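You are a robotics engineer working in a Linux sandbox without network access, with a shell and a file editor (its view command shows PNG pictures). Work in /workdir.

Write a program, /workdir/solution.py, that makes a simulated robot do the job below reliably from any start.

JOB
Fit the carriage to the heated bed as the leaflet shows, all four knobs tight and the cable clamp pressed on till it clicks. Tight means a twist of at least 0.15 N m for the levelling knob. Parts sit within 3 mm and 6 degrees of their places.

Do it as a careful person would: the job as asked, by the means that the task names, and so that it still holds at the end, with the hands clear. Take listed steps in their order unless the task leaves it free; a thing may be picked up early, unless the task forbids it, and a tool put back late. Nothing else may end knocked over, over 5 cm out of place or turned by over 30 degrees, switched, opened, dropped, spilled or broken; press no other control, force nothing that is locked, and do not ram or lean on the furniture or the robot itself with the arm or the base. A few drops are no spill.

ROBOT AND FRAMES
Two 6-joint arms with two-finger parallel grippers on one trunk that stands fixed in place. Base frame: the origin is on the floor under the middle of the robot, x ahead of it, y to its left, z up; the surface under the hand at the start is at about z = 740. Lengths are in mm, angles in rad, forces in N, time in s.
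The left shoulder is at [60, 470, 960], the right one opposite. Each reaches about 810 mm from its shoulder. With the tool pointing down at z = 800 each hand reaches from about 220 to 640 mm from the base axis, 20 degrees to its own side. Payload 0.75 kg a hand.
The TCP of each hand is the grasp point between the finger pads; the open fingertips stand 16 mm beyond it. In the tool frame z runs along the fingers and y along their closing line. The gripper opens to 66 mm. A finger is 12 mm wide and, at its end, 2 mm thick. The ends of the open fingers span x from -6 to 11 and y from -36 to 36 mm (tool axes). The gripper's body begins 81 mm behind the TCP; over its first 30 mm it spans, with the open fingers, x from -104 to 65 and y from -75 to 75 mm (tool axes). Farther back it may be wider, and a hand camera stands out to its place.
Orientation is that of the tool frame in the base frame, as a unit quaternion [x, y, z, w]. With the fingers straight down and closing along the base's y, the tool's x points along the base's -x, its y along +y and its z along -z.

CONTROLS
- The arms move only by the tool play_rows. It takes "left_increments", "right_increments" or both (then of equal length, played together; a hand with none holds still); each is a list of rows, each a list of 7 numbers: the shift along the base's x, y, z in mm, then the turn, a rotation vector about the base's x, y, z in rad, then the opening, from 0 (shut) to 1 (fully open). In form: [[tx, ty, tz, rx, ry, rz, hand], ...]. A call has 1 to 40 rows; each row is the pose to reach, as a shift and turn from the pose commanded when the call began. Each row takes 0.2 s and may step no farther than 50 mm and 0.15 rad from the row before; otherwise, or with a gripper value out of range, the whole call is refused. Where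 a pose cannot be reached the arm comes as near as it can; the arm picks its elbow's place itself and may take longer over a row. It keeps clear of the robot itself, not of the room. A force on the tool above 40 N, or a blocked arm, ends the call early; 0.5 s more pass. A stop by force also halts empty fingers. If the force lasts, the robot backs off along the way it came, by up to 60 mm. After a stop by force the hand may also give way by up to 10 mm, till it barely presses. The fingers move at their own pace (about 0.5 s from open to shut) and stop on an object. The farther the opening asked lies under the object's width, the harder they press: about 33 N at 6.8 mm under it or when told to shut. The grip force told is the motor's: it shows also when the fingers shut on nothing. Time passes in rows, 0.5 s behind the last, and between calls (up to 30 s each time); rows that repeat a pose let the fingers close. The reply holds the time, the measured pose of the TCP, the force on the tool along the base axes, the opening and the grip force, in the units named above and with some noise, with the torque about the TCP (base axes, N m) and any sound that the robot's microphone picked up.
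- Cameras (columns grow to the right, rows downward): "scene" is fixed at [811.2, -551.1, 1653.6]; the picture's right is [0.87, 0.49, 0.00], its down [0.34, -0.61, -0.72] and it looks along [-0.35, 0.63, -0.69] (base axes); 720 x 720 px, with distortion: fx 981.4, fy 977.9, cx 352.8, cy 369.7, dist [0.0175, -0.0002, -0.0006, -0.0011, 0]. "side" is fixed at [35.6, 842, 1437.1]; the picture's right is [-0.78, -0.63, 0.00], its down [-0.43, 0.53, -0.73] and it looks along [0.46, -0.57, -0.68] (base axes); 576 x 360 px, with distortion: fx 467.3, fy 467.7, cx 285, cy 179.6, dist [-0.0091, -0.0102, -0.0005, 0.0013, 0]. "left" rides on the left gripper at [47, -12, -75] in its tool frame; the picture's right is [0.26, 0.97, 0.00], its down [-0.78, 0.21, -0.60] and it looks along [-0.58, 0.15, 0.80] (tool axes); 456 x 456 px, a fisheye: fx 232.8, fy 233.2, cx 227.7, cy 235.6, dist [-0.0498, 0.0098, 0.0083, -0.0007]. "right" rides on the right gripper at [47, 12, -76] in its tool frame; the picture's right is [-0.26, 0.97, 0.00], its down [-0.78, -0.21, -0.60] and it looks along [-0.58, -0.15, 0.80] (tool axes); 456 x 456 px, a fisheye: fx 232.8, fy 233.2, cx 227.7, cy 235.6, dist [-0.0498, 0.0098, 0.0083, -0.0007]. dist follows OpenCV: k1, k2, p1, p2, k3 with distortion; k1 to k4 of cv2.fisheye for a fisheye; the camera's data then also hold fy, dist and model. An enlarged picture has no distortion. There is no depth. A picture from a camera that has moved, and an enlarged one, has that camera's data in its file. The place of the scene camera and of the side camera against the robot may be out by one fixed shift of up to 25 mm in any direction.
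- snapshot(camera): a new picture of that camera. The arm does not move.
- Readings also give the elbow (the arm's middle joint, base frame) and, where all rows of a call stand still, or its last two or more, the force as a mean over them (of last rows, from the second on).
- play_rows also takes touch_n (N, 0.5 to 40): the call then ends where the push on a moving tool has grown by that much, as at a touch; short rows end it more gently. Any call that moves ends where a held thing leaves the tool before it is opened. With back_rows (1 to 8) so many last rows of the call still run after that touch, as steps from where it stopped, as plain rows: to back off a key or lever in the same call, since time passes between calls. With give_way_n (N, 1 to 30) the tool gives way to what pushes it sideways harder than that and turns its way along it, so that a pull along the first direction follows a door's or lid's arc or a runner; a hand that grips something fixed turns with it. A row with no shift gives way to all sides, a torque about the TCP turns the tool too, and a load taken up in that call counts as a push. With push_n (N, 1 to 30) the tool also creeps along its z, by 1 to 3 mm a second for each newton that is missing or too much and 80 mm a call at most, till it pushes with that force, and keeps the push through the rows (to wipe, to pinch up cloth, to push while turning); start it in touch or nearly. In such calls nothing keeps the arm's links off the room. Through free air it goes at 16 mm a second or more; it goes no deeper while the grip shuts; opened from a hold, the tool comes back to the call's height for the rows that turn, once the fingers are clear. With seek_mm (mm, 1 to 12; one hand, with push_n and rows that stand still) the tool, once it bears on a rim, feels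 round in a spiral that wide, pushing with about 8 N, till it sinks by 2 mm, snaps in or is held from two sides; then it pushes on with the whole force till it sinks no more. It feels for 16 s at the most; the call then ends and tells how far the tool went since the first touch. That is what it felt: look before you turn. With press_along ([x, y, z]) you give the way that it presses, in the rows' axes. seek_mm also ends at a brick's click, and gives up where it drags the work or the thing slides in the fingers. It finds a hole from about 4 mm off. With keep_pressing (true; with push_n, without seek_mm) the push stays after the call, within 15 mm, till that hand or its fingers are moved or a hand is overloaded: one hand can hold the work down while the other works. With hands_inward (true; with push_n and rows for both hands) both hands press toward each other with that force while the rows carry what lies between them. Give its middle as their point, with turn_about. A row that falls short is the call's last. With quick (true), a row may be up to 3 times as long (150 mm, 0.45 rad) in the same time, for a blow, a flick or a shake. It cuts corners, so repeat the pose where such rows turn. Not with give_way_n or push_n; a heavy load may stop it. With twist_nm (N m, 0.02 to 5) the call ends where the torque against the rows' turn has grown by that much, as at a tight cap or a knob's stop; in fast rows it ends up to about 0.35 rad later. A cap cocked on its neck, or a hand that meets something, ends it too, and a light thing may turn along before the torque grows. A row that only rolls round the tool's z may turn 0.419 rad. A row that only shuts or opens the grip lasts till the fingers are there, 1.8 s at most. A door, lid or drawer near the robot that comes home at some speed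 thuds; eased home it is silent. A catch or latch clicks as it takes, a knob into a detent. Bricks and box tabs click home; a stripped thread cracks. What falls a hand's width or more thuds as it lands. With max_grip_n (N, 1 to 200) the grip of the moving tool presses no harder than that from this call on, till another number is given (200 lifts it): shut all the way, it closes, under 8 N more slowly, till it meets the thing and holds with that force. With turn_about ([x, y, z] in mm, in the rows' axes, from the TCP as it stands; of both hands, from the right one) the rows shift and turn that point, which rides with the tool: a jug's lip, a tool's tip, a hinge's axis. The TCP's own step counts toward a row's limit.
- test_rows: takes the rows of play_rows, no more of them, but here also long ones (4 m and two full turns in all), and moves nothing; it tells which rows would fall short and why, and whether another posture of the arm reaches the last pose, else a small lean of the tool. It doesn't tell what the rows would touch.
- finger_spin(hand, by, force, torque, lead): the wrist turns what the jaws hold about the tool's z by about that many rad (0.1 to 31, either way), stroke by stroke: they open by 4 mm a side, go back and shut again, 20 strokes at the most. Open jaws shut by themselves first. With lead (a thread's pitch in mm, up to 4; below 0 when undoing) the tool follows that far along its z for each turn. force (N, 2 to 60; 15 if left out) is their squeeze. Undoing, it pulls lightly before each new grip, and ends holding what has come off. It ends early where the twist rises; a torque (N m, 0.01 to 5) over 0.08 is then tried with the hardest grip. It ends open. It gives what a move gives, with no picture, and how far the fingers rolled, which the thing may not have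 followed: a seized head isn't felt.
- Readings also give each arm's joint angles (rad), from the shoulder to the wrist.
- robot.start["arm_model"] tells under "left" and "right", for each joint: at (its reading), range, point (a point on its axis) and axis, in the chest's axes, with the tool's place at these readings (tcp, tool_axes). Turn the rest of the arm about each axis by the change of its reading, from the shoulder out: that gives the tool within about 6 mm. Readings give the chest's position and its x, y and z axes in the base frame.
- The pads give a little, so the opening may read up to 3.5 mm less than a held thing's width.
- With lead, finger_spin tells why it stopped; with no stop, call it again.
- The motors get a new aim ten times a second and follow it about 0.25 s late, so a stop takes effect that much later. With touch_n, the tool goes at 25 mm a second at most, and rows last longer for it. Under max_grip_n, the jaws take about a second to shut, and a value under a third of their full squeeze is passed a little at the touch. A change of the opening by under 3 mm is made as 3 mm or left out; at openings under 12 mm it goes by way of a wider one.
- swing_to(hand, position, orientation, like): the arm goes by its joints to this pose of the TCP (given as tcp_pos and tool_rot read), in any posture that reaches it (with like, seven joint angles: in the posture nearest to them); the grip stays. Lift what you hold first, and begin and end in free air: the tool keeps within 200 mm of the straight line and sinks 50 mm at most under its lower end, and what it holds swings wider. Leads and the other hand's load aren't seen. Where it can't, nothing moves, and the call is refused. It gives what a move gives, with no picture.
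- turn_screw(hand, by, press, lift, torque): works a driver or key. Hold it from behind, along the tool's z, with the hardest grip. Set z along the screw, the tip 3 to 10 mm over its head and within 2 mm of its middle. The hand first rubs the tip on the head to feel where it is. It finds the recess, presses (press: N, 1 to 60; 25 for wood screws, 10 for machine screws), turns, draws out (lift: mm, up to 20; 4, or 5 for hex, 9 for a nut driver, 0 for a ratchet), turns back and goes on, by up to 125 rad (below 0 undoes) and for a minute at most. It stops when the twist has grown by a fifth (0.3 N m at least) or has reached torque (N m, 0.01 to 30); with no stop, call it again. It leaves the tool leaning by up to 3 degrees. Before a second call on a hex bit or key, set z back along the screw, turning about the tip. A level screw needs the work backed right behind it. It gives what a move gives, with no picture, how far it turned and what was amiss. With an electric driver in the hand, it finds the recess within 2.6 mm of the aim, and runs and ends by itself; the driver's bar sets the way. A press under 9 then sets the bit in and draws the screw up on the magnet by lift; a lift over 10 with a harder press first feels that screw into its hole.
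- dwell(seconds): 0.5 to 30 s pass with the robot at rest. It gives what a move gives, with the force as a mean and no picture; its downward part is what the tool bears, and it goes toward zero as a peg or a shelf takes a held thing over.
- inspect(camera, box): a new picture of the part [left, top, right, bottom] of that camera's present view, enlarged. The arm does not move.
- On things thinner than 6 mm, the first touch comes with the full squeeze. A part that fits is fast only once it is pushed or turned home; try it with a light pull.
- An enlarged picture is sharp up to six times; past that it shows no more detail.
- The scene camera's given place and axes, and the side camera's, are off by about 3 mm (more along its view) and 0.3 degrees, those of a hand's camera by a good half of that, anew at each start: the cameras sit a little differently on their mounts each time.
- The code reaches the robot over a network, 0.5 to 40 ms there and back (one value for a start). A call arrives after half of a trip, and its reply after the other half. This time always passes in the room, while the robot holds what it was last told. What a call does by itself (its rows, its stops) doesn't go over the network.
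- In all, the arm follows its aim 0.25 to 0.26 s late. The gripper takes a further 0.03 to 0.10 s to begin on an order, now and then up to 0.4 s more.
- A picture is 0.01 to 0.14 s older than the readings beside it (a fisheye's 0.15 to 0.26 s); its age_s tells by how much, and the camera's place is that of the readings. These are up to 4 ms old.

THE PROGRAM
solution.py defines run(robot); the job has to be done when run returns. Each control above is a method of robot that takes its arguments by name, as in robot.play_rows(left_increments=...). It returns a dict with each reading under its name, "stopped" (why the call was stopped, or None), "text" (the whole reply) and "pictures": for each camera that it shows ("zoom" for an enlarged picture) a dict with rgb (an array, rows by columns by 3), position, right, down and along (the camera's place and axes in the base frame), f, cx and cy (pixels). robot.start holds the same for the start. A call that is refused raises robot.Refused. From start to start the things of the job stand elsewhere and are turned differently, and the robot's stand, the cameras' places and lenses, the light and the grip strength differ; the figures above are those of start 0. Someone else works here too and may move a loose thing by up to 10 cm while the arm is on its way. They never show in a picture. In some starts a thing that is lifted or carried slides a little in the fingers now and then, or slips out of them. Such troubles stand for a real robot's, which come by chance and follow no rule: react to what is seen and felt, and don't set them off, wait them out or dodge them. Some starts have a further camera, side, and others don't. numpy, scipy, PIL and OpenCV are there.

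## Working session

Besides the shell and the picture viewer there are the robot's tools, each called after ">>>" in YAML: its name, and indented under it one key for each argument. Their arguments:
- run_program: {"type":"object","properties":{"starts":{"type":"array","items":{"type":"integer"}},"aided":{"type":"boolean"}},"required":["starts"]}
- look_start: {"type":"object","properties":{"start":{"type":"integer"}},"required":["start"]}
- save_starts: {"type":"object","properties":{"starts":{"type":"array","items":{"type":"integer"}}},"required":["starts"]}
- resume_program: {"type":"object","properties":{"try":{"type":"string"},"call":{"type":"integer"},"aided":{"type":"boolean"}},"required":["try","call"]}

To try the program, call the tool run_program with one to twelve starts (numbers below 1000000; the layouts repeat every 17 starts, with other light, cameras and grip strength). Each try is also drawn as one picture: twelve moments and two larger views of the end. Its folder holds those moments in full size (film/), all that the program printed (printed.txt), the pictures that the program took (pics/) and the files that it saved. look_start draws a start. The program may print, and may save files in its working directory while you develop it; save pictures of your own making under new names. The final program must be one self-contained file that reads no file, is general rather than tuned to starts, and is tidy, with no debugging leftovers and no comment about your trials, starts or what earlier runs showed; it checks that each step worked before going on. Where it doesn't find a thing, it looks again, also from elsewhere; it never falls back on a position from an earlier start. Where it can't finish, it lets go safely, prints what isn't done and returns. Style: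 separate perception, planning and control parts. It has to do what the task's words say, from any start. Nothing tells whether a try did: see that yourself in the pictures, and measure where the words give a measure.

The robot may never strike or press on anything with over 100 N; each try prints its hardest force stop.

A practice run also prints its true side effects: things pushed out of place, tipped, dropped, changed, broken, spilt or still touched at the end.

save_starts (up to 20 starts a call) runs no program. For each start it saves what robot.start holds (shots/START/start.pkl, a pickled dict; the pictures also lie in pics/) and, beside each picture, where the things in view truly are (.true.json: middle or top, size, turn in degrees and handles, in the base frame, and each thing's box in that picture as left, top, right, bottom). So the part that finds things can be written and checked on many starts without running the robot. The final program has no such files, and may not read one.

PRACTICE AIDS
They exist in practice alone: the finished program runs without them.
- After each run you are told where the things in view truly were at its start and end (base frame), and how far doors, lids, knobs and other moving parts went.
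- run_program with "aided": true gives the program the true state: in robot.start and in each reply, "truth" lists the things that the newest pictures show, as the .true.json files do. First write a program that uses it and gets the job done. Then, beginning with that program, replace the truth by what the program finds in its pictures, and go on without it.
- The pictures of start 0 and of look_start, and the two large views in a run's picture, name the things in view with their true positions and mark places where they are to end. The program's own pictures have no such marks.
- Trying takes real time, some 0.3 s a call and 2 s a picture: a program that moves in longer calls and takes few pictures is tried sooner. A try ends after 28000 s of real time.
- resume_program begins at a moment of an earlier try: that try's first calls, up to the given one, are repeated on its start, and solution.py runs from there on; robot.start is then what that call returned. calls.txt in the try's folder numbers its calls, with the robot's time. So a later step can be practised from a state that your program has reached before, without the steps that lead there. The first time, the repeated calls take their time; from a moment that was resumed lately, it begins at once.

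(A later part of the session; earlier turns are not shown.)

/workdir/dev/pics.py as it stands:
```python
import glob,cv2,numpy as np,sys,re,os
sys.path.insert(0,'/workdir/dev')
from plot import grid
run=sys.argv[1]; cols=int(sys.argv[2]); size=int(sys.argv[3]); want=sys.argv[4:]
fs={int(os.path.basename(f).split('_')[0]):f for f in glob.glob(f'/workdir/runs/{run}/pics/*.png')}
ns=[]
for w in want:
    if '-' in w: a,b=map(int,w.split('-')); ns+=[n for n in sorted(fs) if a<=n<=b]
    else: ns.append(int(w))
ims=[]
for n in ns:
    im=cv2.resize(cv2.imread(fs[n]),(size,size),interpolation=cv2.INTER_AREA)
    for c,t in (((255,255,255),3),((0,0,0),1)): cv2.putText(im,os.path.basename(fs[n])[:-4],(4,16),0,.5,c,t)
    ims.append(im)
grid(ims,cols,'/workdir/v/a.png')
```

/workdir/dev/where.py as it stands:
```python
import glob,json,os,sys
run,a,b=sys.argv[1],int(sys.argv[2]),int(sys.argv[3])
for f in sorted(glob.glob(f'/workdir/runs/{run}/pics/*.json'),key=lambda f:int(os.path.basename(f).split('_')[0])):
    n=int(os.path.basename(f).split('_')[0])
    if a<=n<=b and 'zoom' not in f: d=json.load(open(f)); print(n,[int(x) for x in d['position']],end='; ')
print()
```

View /workdir/v/c132.png

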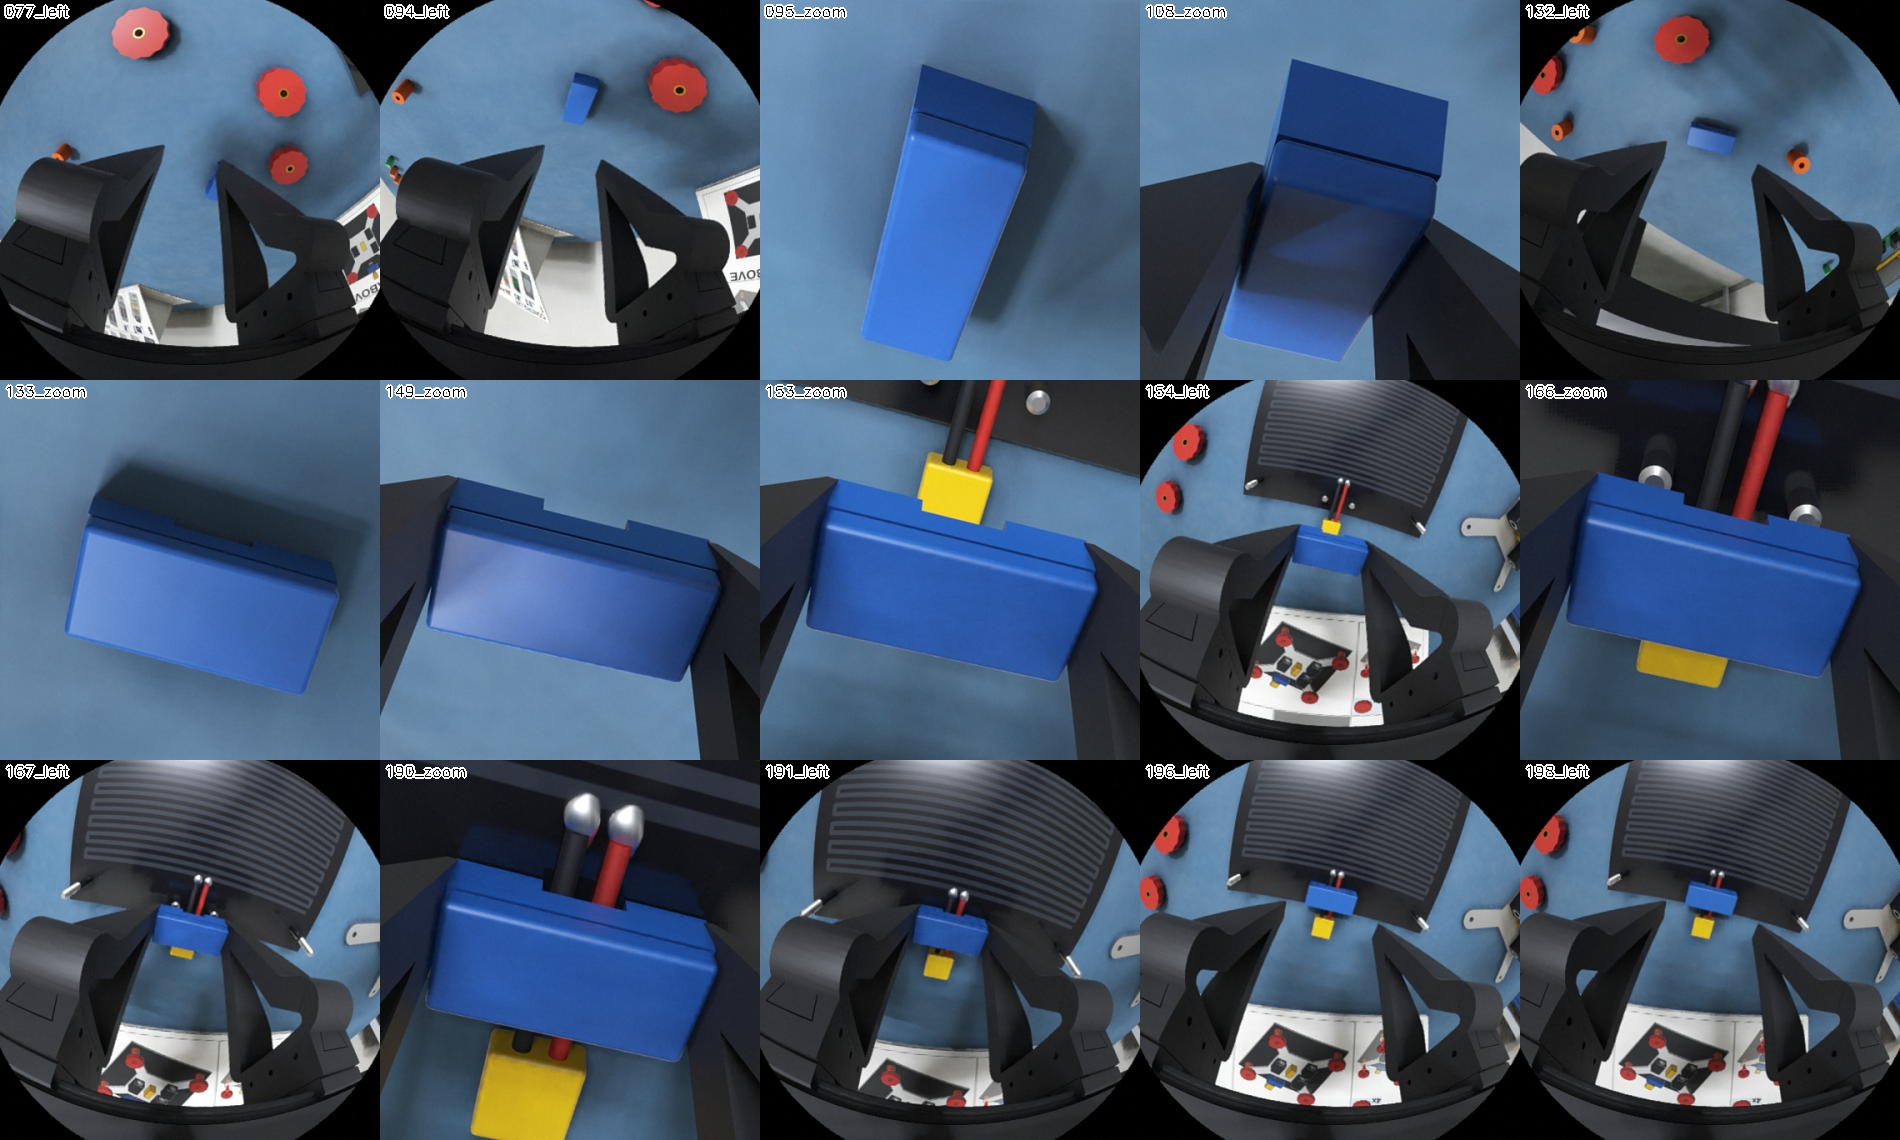

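View /workdir/v/c134.png

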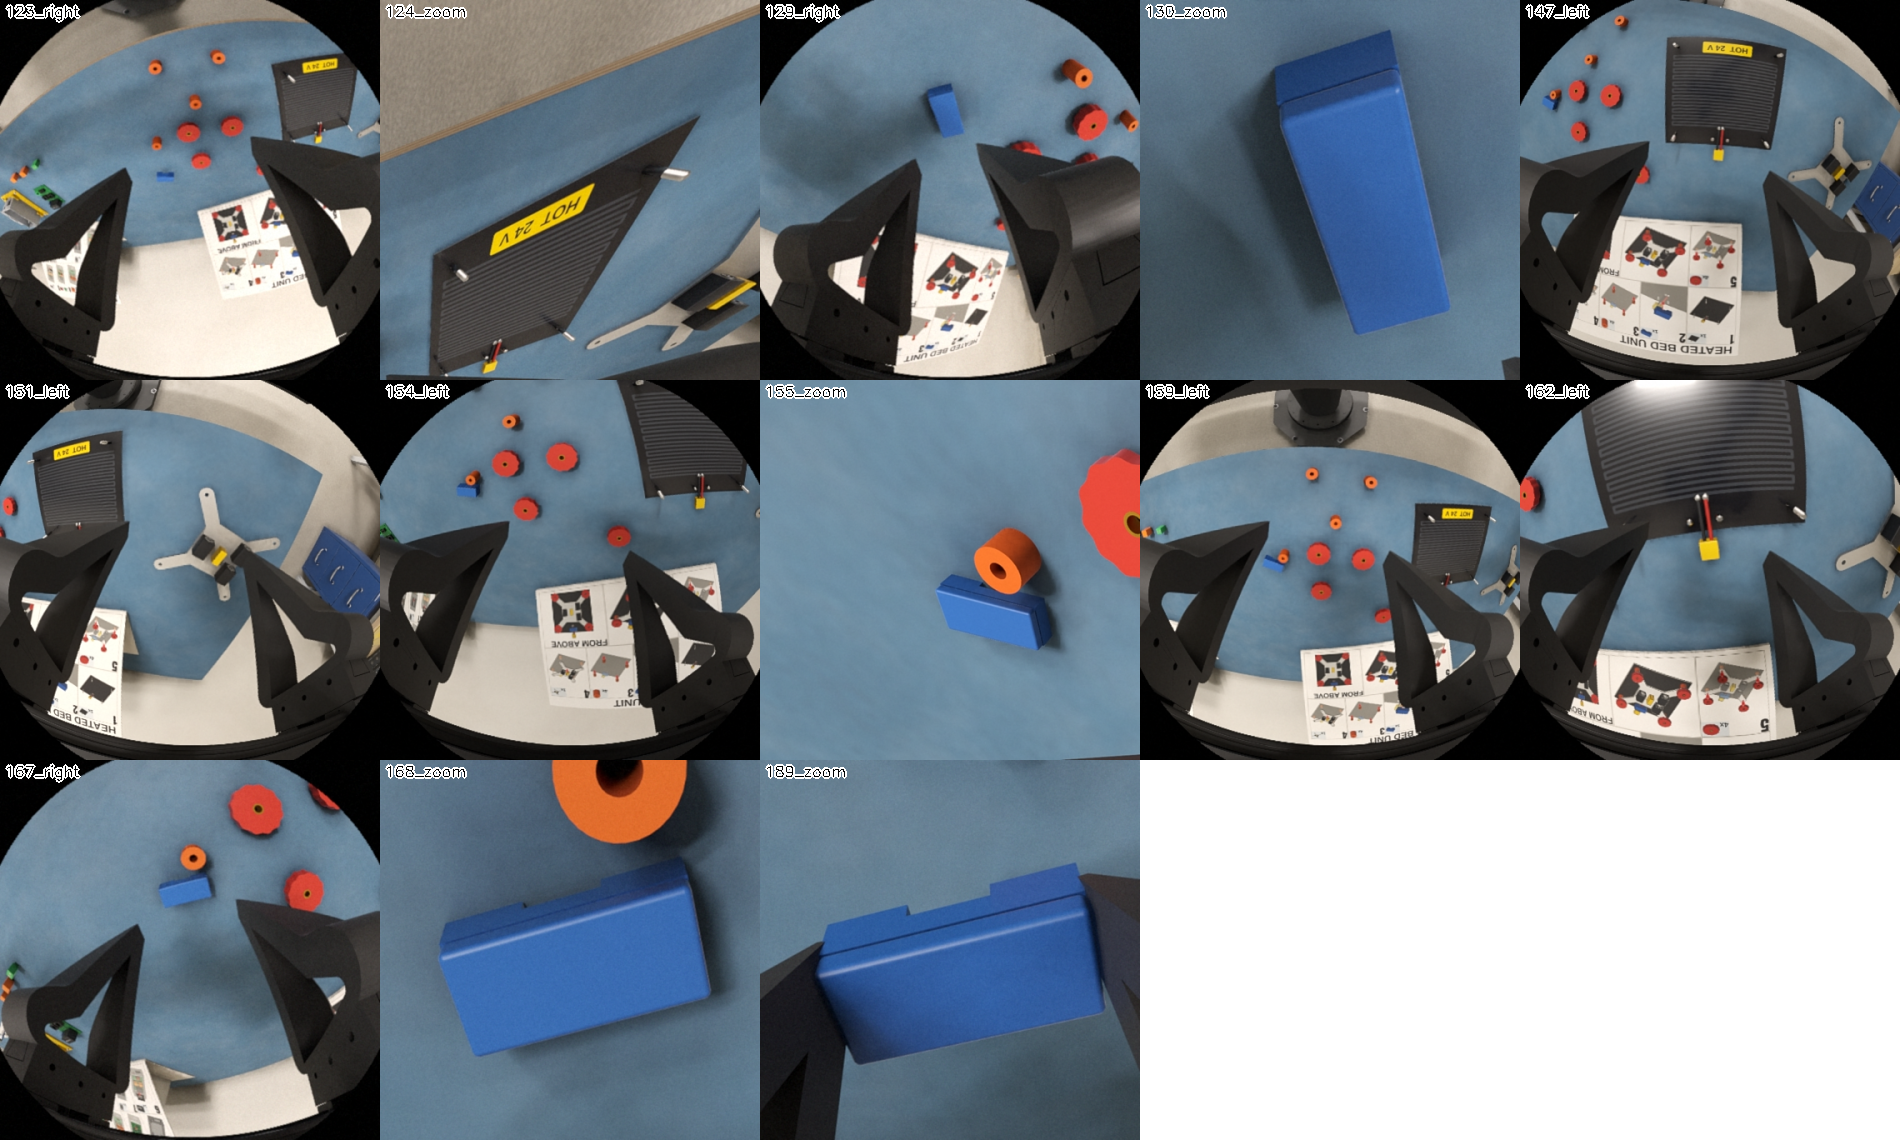

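```bash
cd /workdir && sed -n 125,148p runs/049_start134/calls.txt | cut -c1-330; python3 dev/where.py 049_start134 120 190
```

```text
125 216.3 s dwell
126 216.3 s snapshot
127 222.0 s play_rows
128 223.0 s dwell
129 223.0 s snapshot
130 223.3 s inspect
131 227.1 s play_rows
132 228.1 s dwell
133 228.1 s snapshot
134 233.6 s play_rows
135 234.6 s dwell
136 234.7 s snapshot
137 239.7 s play_rows
138 247.5 s play_rows
139 248.5 s dwell
140 248.5 s snapshot
141 248.6 s inspect
142 250.4 s play_rows
143 251.9 s play_rows
144 253.2 s play_rows
145 254.2 s play_rows
146 255.1 s play_rows
147 256.0 s play_rows
148 256.9 s play_rows
123 [214, 76, 1001]; 129 [496, -99, 864]; 147 [380, 279, 1047]; 151 [319, 480, 1028]; 154 [371, 167, 986]; 159 [276, 63, 1025]; 162 [430, 320, 899]; 167 [408, 0, 889]; 
```

```bash
cd /workdir && python3 dev/pics.py 049_start136 6 320 481-693 && cp v/a.png v/c136.png; wc -l src/*.py
```

```text
  177 src/10_geometry.py
  333 src/20_vision.py
   99 src/25_parts.py
  188 src/30_finding.py
  130 src/40_kinematics.py
  153 src/50_planning.py
  260 src/60_arm.py
  455 src/70_job.py
 1795 total
```

View /workdir/v/c136.png

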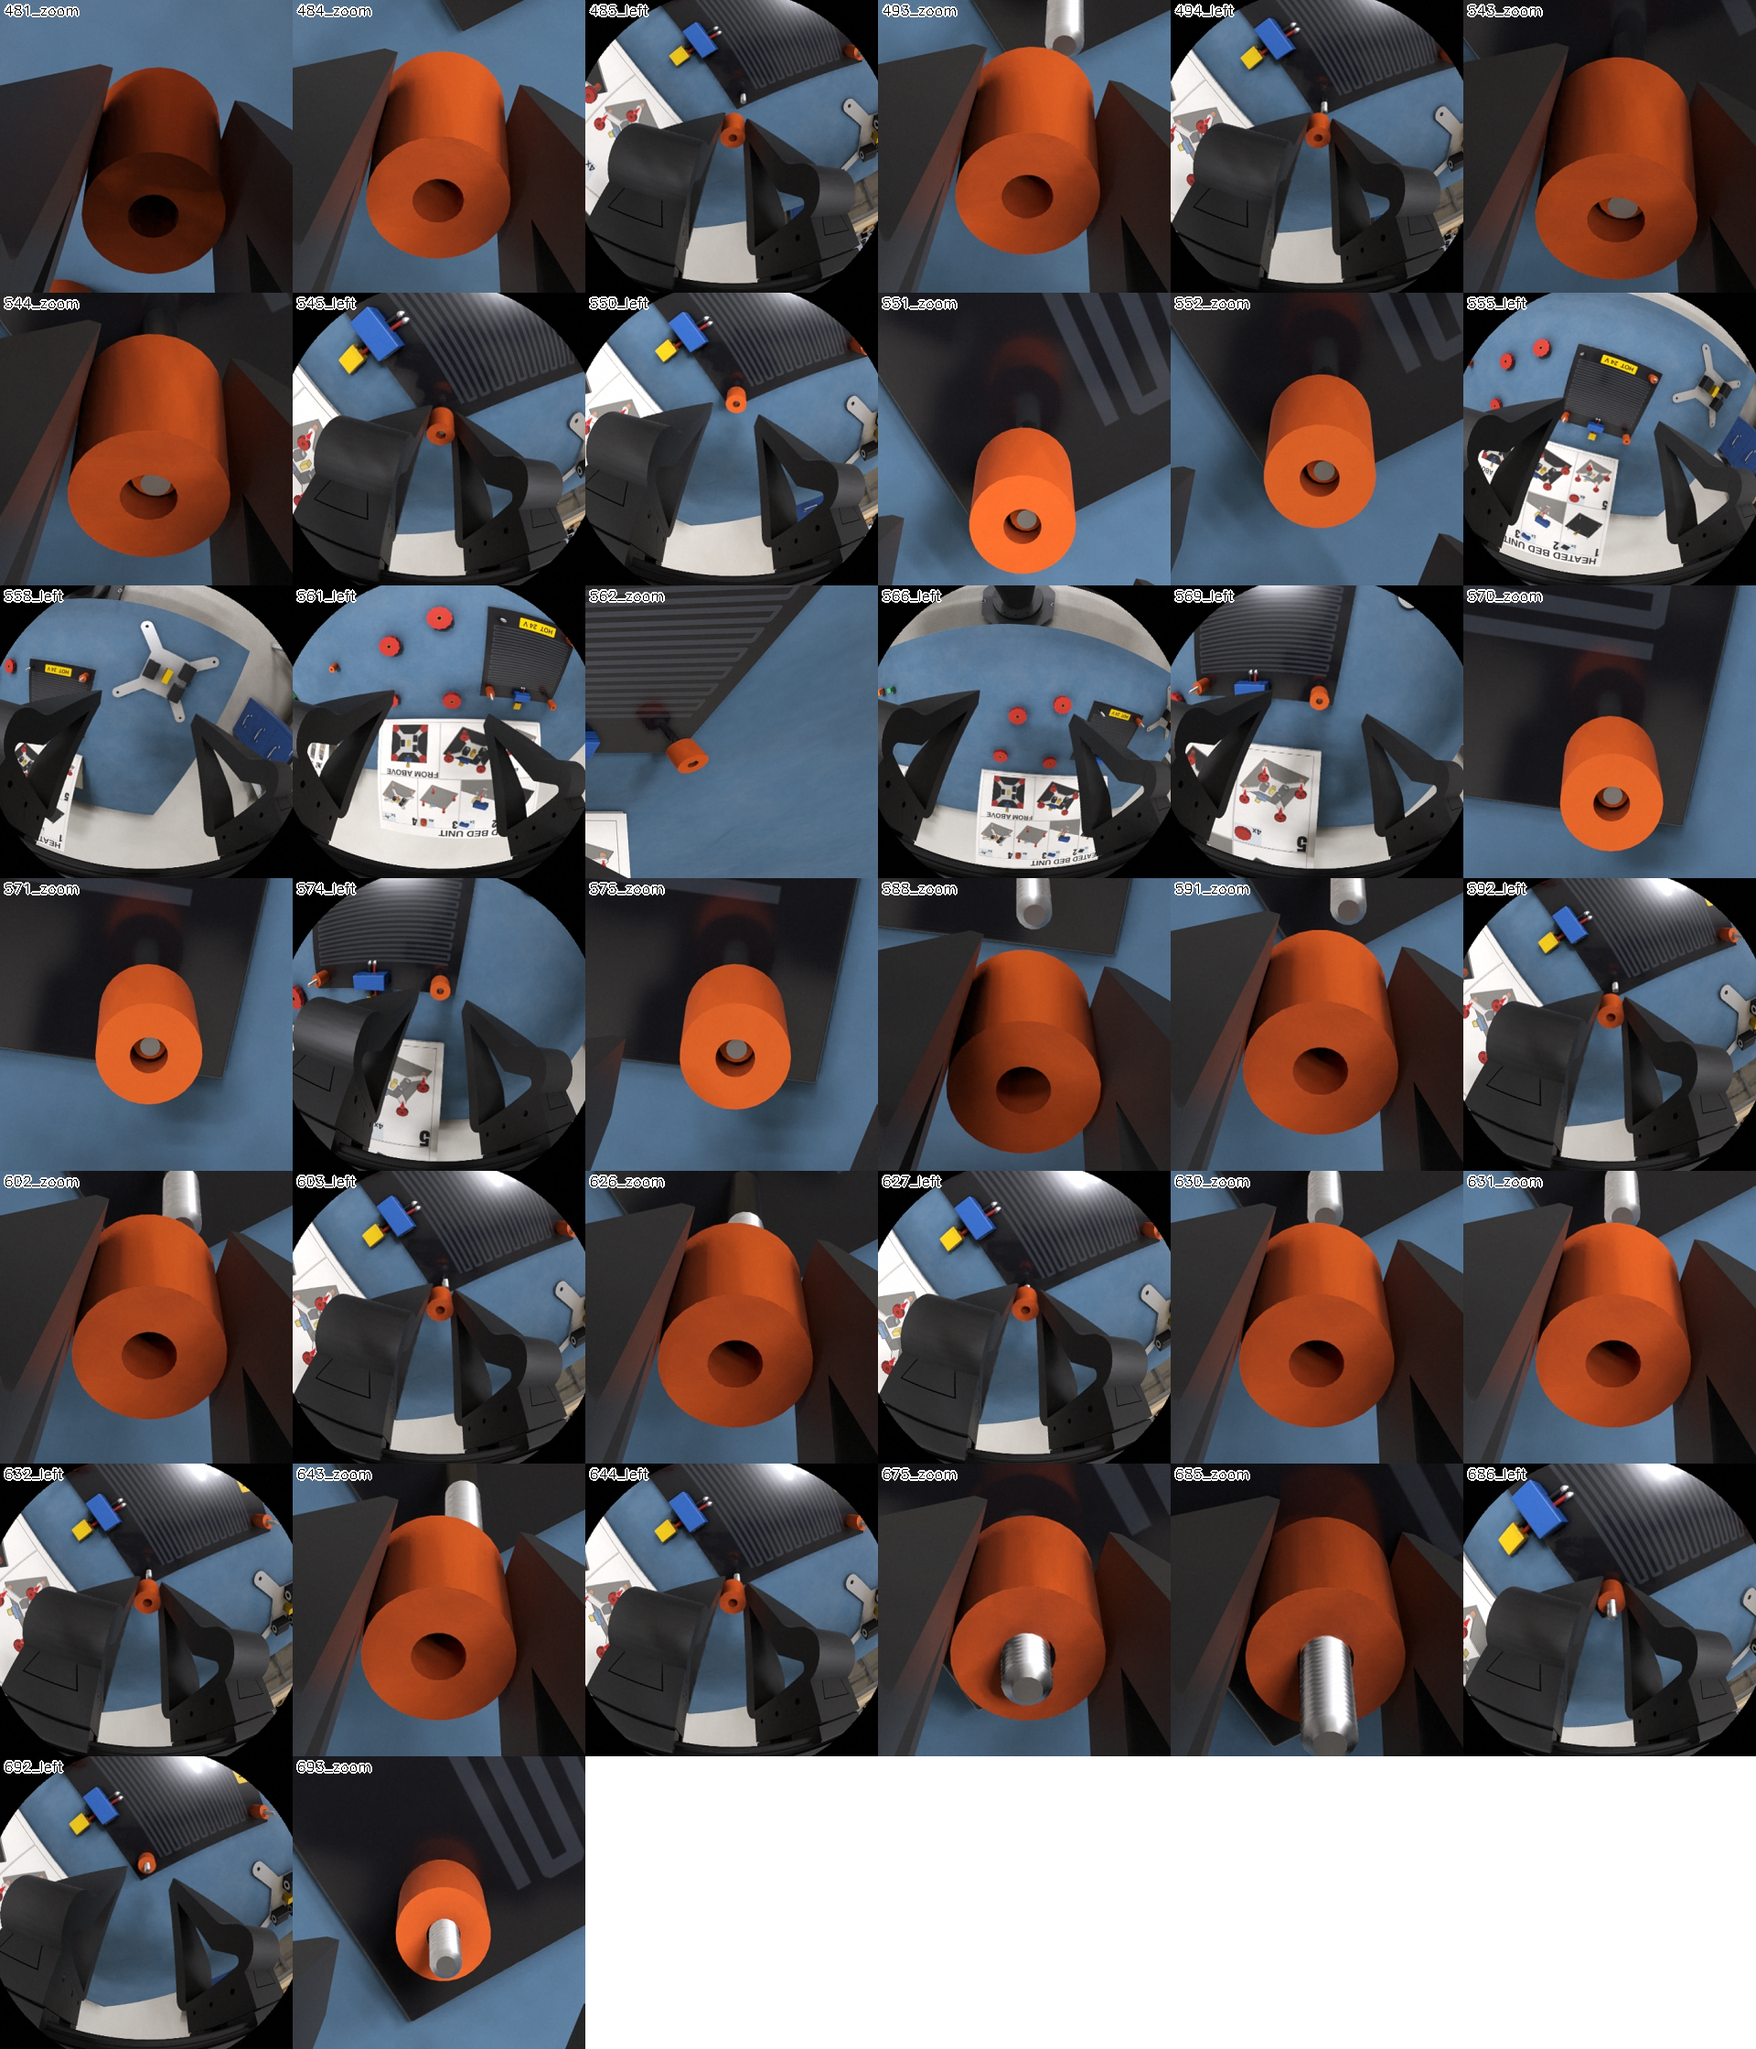

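```bash
cd /workdir && cat src/70_job.py
```

```text
# =============================================================================
# Control: the job
# =============================================================================

PARKS = {"left": hand([330, 540, 1000]), "right": hand([260, -400, 1020])}
BED_LOOKOUTS = [hand([430, 290, 970]), hand([340, 190, 970]), hand([400, 400, 970], 0.5), hand([330, 300, 990], -0.8)]
# The first three cover the table; the others show what the fingers or another part hid.
LOOKOUTS = [hand([370, 490, 950]), hand([440, 150, 930], -0.4, 0.3), hand([330, 60, 950], -0.2),
            hand([340, 20, 920], -1.2, 0.3), hand([450, 120, 900], 0.9), hand([480, 300, 930], -1.4, 0.2),
            hand([330, 280, 950], 0.2), hand([480, 500, 930], 0.9, 0.2)]
TRIES = 6
HOVER = 10.0
PAST_THREAD = 12.0  # over its seat, a spacer has passed the end of the stud's thread
TURNING_OPENING, TURNING_TIPS = 50.0, 6.5
# Twists (N m). The wrist's own friction counts in the second; not much more would spin the bed on the table.
SNUG, TIGHT = 0.12, 0.27


class Job:
    def __init__(self, robot):
        self.left, self.right = Arm(robot, "left"), Arm(robot, "right")
        self.bench = Bench()
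        self.fastened = []

    def run(self):
        for arm in (self.right, self.left):
            arm.relax()
        for step in STEPS:
            self.insist(step)

    def insist(self, step):
        """Do a step; after a mishap, get ready anew and try again."""
        for attempt in range(TRIES):
            try:
                if attempt or not self.left.calibrated:
                    self.get_ready()
                return self.carry_out(step, attempt > 0)
            except Trouble as trouble:
                print(f"{step.kind.name}: {trouble}")
        raise Trouble(f"the {step.kind.name} could not be fitted")

    def get_ready(self):
        """Empty the hands, and look the table over."""
        self.withdraw()
        self.find_bed()
        if not self.left.calibrated:
            self.calibrate(self.left)
        self.survey()

    def withdraw(self):
        for arm in (self.right, self.left):
            if arm.load is not None and self.holds(arm):
                self.put_down(arm)
            elif arm.opening == 0:
                self.release(arm)
        self.travel(self.right, PARKS["right"])

    def undone(self):
        return ([f"{step.kind.name} not fitted" for step in STEPS if step not in self.bench.fitted]
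                + [f"{step.kind.name} not fastened" for step in self.bench.fitted
                   if step.kind in FASTENERS and step not in self.fastened])

    # Looking

    def look_from(self, lookout):
        self.left.opening = FULL_OPENING
        self.travel(self.left, lookout)
        return self.left.look()

    def find_bed(self):
        arm = self.left
        for lookout in BED_LOOKOUTS:
            view = self.look_from(lookout)
            if arm.calibrated and self.refit_bed(view):
                return
            fit = find_bed(view, self.bench.bed_edges, 0.01 if arm.calibrated else 0.08)
            if fit:
                self.bench.bed = fit.pose
                return
        raise Trouble("the bed is not to be seen")

    def refit_bed(self, view, held=()):
        """Follow the bed, which slides easily. Tells whether it was seen."""
        bench = self.bench
        view = view.past(held)
        for doubt in (3, 10):
            fit = fit_bed(view, bench.bed_edges, levelled(bench.bed), doubt, 0.01)
            fit = fit_bed(view, bench.bed_edges, fit.pose, 1.5, 0.01)
            # Glare and shade hide some edges, so fewer have to agree if even the wide search finds it unmoved.
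            unmoved = doubt > 3 and length(fit.pose[:2, 3] - bench.bed[:2, 3]) < 2.5
            if good(fit, 0.45 if unmoved else 0.6, 50):
                bench.bed = fit.pose
                return True
        return False

    def sight_bed(self, arm, bed):
        """The bed as an arm with unknown errors sees it, from afar in an enlargement; or None."""
        view, model = arm.look(), self.bench.bed_edges
        fit = fit_known_bed(view, model, bed)
        if not good(fit, 0.7, 100):
            fit = find_bed(view, model, 0.08)
        if fit and length(fit.pose[:3, 3] - view.pose[:3, 3]) > 260:
            close = arm.look_closely(apply(fit.pose, STUDS))
            fit = fit_bed(close, model, fit_bed(close, model, fit.pose, 6, 0.05).pose, 2, 0.05)
        return Sight(arm.joints, inverse(view.pose) @ fit.pose, fit.spread) if good(fit, 0.5, 120) else None

    def calibrate(self, arm):
        """Learn the arm's errors from sights of the bed. The left arm's frame is the one that counts."""
        bed, sights, misfits = self.bench.bed, [], []
        for target in plan_sights(arm, arm.look(), bed, 10):
            self.travel(arm, target)
            sight = self.sight_bed(arm, bed)
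            if sight:
                sights.append(sight)
                bed, misfits = arm.calibration.adjust(sights, bed)
        sights = [sight for sight, misfit in zip(sights, misfits) if misfit < 7]
        if len(sights) < (5 if arm is self.left else 3):
            raise Trouble(f"the {arm.side} arm sees too little of the bed")
        bed, _ = arm.calibration.adjust(sights, bed)
        arm.calibrated = True
        if arm is self.left:
            self.bench.bed = bed
        else:
            arm.calibration.base = levelled(self.bench.bed) @ inverse(levelled(bed))

    def survey(self):
        """Look the table over till the leaflet and all the parts still needed are known."""
        arm, bench, views = self.left, self.bench, []
        needed = [step.kind for step in STEPS if step not in bench.fitted]
        for lookout in LOOKOUTS:
            views.append(self.look_from(lookout))
            bench.leaflet = find_leaflet(views) or bench.leaflet
            self.notice(arm, views[-1])
            if len(views) >= 3 and bench.leaflet and all(len(bench.spares(k)) >= needed.count(k) for k in needed):
                return

    def notice(self, arm, view):
        """Bring the loose parts up to date with a view."""
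        bench, colours = self.bench, colour_masks(view.rgb)
        view = view.past(bench.on_bed() + bench.leaflet)
        bench.loose = [part for part in bench.loose if part.kind is CARRIAGE or not shows_gone(view, colours, part)]
        for rough in sighted_parts(view, colours):
            doubt = 5 + length(rough.place - view.pose[:3, 3]) / 40
            if all(length(part.place - rough.place) > doubt + (part.kind is not rough.kind) * part.kind.radius / 2
                   for part in bench.loose if part.kind is not CARRIAGE):
                fit = fit_standing(arm.look_closely(rough.points), rough.kind, rough.pose, 8)
                if good(fit):
                    self.record(Part(rough.kind, fit.pose))
        if not bench.spares(CARRIAGE) and all(step.kind is not CARRIAGE for step in bench.fitted):
            fits = find_carriage(view, colours, [0], 0.01), find_carriage(view, colours, [0, 12, 24, 36], 0.15)
            fit = fits[0] if good(fits[0], 0.8) else best_fit(filter(None, fits))
            if fit:
                self.record(Part(CARRIAGE, fit.pose))

    def record(self, seen):
        for part in self.bench.spares(seen.kind):
            if length(part.place - seen.place) < seen.kind.radius + 7:
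                part.pose = seen.pose
                return
        self.bench.loose.append(seen)

    @staticmethod
    def look_at(arm, part, fingers=True):
        return arm.look() if part.kind is CARRIAGE else arm.look_closely(part.points, fingers)

    def measure(self, arm, part, doubt):
        """Place a standing part exactly. Tells whether it is there."""
        for _ in range(2):
            fit = fit_standing(self.look_at(arm, part), part.kind, part.pose, doubt)
            if not good(fit):
                return False
            shift, part.pose = fit.pose[:3, 3] - part.place, fit.pose
            if length(shift) < 7:
                break
        return True

    def measure_load(self, arm, share=0.4):
        """See how the load lies in the fingers now. Tells whether that could be made out."""
        if not self.holds(arm):
            raise Trouble("it is no longer in the fingers")
        fit = fit_held(self.look_at(arm, arm.held, fingers=False), arm.load.kind, arm.held.pose)
        if good(fit, share, 20):
            arm.load.pose = inverse(arm.tool) @ fit.pose
        return good(fit, share, 20)

    def see_on(self, step):
        """The part of a step, if it shows on its pins or studs, however high, from any of a few sides."""
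        arm, bench = self.left, self.bench
        lifts = np.arange(3 * (step.kind is KNOB), step.tip - step.seat[2] - 4, 8)
        for attempt, yaw in enumerate((hand_yaw(arm.tool), 0.0, 1.2, -1.2)):
            tool = gripping(bench.seated(step), yaw)
            if attempt or length(tool[:2, 3] - arm.tool[:2, 3]) > 25:
                if not reaches(arm, tool, spare=0):
                    continue
                arm.opening = FULL_OPENING
                self.travel(arm, shifted(cruising(tool), 10 * UP))
            view = arm.look()
            self.refit_bed(view, bench.seated(step).bodies)
            parts = [Part(step.kind, shifted(bench.seated(step).pose, lift * UP)) for lift in lifts]
            if step.kind is not CARRIAGE and all(shows_gone(view, colour_masks(view.rgb), part) for part in parts):
                break
            for part in parts:
                if self.measure(arm, part, 5) and length(bench.offset(part, step)[:2]) < 2.5:
                    return part
        return None

    def see_seated(self, step):
        """The part of a step, if it is down on its seat. One that is stuck higher up counts as loose."""
        bench, part = self.bench, self.see_on(step)
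        if part is None:
            return None
        bench.loose = [other for other in bench.loose if length(other.place - part.place) > 10]
        if bench.offset(part, step)[2] < (9 if step.kind is KNOB else 4.5):
            return part
        bench.loose.append(part)
        return None

    # Handling

    def travel(self, arm, target):
        for waypoint in plan_route(arm, target, arm.load, self.bench):
            arm.move(waypoint)

    @staticmethod
    def holds(arm):
        return arm.grasp.width - 6 < arm.width < arm.grasp.width + 4

    @staticmethod
    def close_on(arm, grasp, squeeze=200, within=0.9):
        """Come down round a thing from above and grip it."""
        over = shifted(grasp.tool, 22 * UP)
        if arm.tool[2, 3] > over[2, 3]:
            arm.move(over, 70)
        arm.settle(grasp.tool, across=within, upright=within)
        arm.grasp = grasp
        arm.set_opening(0, max_grip_n=squeeze)
        if not Job.holds(arm):
            raise Trouble("the fingers did not take it")

    def release(self, arm):
        arm.relax()
        arm.set_opening(arm.grasp.opening)
        arm.load = None
        self.travel(arm, cruising(arm.tool))

    def pick(self, arm, part, plan):
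        """Take a part, measured afresh from above it; `plan` gives the grasp. Tells whether it was still to be had."""
        grasp = plan()
        for _ in range(4):
            arm.opening = grasp.opening
            self.travel(arm, cruising(grasp.tool))
            view = arm.look()
            self.notice(arm, view)
            if part not in self.bench.loose or not self.measure(arm, part, 8):
                self.bench.loose = [other for other in self.bench.loose if other is not part]
                return False
            looked_from, grasp = grasp.tool, plan()
            if grasp is None:
                return False
            change = difference(grasp.tool, looked_from)
            if length(change[:3]) < 12 and length(change[3:]) < 0.3:
                break
        arm.opening = grasp.opening
        self.travel(arm, cruising(grasp.tool))
        self.close_on(arm, grasp, part.kind.squeeze)
        if part.kind is SPACER:
            part.pose = pose(part.place, about_z(hand_yaw(arm.tool)))
        self.bench.loose.remove(part)
        arm.load = Part(part.kind, inverse(arm.tool) @ part.pose)
        arm.load.pose[1, 3] = 0
        self.travel(arm, cruising(arm.tool, arm.load))
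        self.measure_load(arm)
        return True

    def put_down(self, arm):
        spot = plan_spot(arm, self.left, arm.load, arm.grasp.opening, self.bench)
        if spot is None:
            raise Trouble("there is no room to put it down")
        self.travel(arm, shifted(spot @ inverse(arm.load.pose), HOVER * UP))
        arm.lower(shifted(spot, -0.5 * UP))
        self.bench.loose.append(Part(arm.load.kind, levelled(arm.held.pose)))
        self.release(arm)

    def bring_near(self, part):
        """Move a part to where the left hand takes it from straight above, with the arm that reaches it better."""
        def best_grasp(arm):
            return next(iter(plan_grasps(arm, part, self.bench, 0.7)), None)

        grasps = {arm: best_grasp(arm) for arm in (self.left, self.right)}
        tilts = {arm: grasp.tilt + 0.15 * (arm is self.right) for arm, grasp in grasps.items() if grasp}
        if not tilts:
            raise Trouble("neither hand gets at it")
        arm = min(tilts, key=tilts.get)
        if arm is self.right:
            self.travel(self.left, PARKS["left"])
            if not arm.calibrated:
                self.calibrate(arm)
            if best_grasp(arm) is None:
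                raise Trouble("the right hand does not get at it")
        if self.pick(arm, part, lambda: best_grasp(arm)):
            self.put_down(arm)
        self.travel(self.right, PARKS["right"])

    def fetch(self, step):
        """Take in the left hand the suitable part that is nearest to the step's seat."""
        arm, bench = self.left, self.bench
        for _ in range(8):
            if not bench.spares(step.kind):
                self.survey()
            spares = sorted(bench.spares(step.kind), key=lambda part: length(bench.offset(part, step)))
            if not spares:
                raise Trouble("none is to be seen")
            part = next((part for part in spares if plan_fetch(arm, part, step, bench)), None)
            if part is None:
                self.bring_near(spares[0])
            elif self.pick(arm, part, lambda: plan_fetch(arm, part, step, bench)):
                return
        raise Trouble("there is no way to grip it")

    # The steps

    def carry_out(self, step, again):
        if step not in self.bench.fitted:
            self.fit(step, again)
        if step.kind in FASTENERS:
            (self.click if step.kind is CLAMP else self.tighten)(step)
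            self.fastened.append(step)

    def fit(self, step, again):
        if not (again and self.see_seated(step)):
            self.fetch(step)
            self.land(step)
            self.release(self.left)
            if not self.see_seated(step):
                raise Trouble("it did not stay on")
        self.bench.fitted.append(step)

    def land(self, step):
        """Lower the load over its pins or studs; go up and aim again if it does not go down on them."""
        arm, bench, rise = self.left, self.bench, step.tip - step.seat[2]
        misjudged = np.zeros(3)

        def entry():
            return shifted(bench.bed @ shifted(seat, rise * UP), misjudged)

        def look(share=0.4):
            if not self.measure_load(arm, share):
                raise Trouble("it lies askew in the fingers")
            if not self.refit_bed(arm.look(), arm.held.bodies):
                raise Trouble("the bed is not where it was seen")

        for _ in range(8):
            seat = plan_seat(arm, arm.load, arm.grasp.opening, step, bench)
            if seat is None:
                raise Trouble("it cannot be fitted as it is held")
            self.travel(arm, cruising(arm.above(entry(), HOVER), arm.load))
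            look()
            arm.settle(arm.above(entry(), HOVER), across=2.0, upright=2.0, turn=0.02)
            look()
            error = difference(arm.above(entry(), HOVER), arm.tool)
            if length(error[:2]) > 4 or length(error[3:]) > 0.04 or error[2] > HOVER - 4:
                continue
            if arm.thread(entry(), 4.0) and step.kind is not KNOB:
                self.slide_down(arm, bench.bed @ seat)
            look(share=0.2)
            error = difference(entry(), arm.held.pose)
            if error[2] > (2.5 if step.kind in FASTENERS else rise - 7) and length(error[:2]) < 5.5:
                return
            if error[2] > 10 and plan_seat(arm, arm.load, arm.grasp.opening, step, bench) is None:
                # It has slid too far up in the fingers; on the stud it cannot fall over while it is gripped anew.
                return
            if error[2] < 2.5:
                # The height at which it met the tip tells how far its distance from the camera was misjudged.
                sight = arm.held.place - arm.camera[:3, 3]
                misjudged = sight / sight[2] * np.clip(misjudged[2] - error[2], -2, 2)
            self.travel(arm, cruising(arm.tool, arm.load))
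            self.measure_load(arm)
        raise Trouble("it does not go on")

    def slide_down(self, arm, seat):
        """Lower a threaded load to its seat. A spacer that catches may slide in the fingers unfelt, so watch it."""
        pace = PACE if arm.load.kind is CLAMP else 2 * PACE
        if arm.load.kind is SPACER:
            arm.lower(shifted(seat, PAST_THREAD * UP), pace)
            self.measure_load(arm)
            if arm.held.place[2] - seat[2, 3] > PAST_THREAD + 3:
                return
        arm.lower(shifted(seat, LET_GO * UP), pace)

    def revisit(self, step):
        """Look at a fitted part from straight above, turning the hand only if it cannot stand there otherwise."""
        arm, seated = self.left, self.bench.seated(step)
        tool = gripping(seated, hand_yaw(arm.tool))
        self.travel(arm, cruising(tool if reaches(arm, tool, spare=0) else gripping(seated, 0.0)))
        part = self.see_seated(step)
        if part is None:
            self.bench.fitted.remove(step)
            raise Trouble("it is no longer on")
        return part

    def click(self, step):
        """Press on the clamp with the shut fingers, harder and harder, till it is heard to snap in."""
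        arm = self.left
        if arm.snapped:
            return
        clamp = self.revisit(step)
        top = shifted(gripping(clamp, hand_yaw(arm.tool), tips=CLAMP.height), 3 * UP)
        arm.set_opening(0)
        arm.move(shifted(top, 12 * UP), 70)
        arm.settle(top, across=1.5)
        for force in (1, 2, 4, 8, 12, 16, 20, 24, 27, 30, 32):
            arm.press(force)
            if arm.snapped or arm.reply["stopped"]:
                break
        arm.relax()
        self.travel(arm, cruising(arm.tool))
        arm.set_opening(FULL_OPENING)
        self.revisit(step)
        if not arm.snapped:
            raise Trouble("it did not click")

    def tighten(self, step):
        """Run a knob down stroke by stroke, centring on it afresh each time, and wind it tight once it resists."""
        arm, bench = self.left, self.bench
        arm.opening = TURNING_OPENING
        knob = self.revisit(step)
        arm.opening = TURNING_OPENING
        stroke = plan_stroke(arm, knob, arm.opening, TURNING_TIPS, bench.bodies(but=step))
        if stroke is None:
            raise Trouble("there is no room to turn it")
        self.travel(arm, cruising(gripping(knob, hand_yaw(arm.tool))))
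        seat = bench.seated(step).place[2]
        for _ in range(int(60 / (stroke[1] - stroke[0])) + 3):
            if arm.joints[5] < stroke[0] + 1.2:
                arm.roll(stroke[1])
            tool = gripping(knob, hand_yaw(arm.tool), tips=TURNING_TIPS)
            self.close_on(arm, Grasp(tool, TURNING_OPENING, 2 * KNOB_RADIUS, 0.0), within=1.4)
            resisted = not arm.roll(stroke[0], 0.4 if knob.place[2] > seat + 3 else 0.2, twist_nm=SNUG)
            twist = arm.wind(TIGHT, max(stroke[0] - 0.1, arm.joints[5] - 0.6)) if resisted else 0.0
            arm.set_opening(TURNING_OPENING)
            if not self.measure(arm, knob, 4):
                raise Trouble("it is not where it was turned")
            if twist > 0.9 * TIGHT and knob.place[2] < seat + 3:
                return self.travel(arm, cruising(arm.tool))
        raise Trouble("it does not get tight")


def run(robot):
    job = Job(robot)
    for action in (job.run, job.withdraw, lambda: job.travel(job.left, PARKS["left"])):
        try:
            action()
        except (Trouble, robot.Refused) as trouble:
            print(f"Stopped: {trouble}")
    print("Not done: " + ", ".join(job.undone()) if job.undone() else "The carriage is fitted.")
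```

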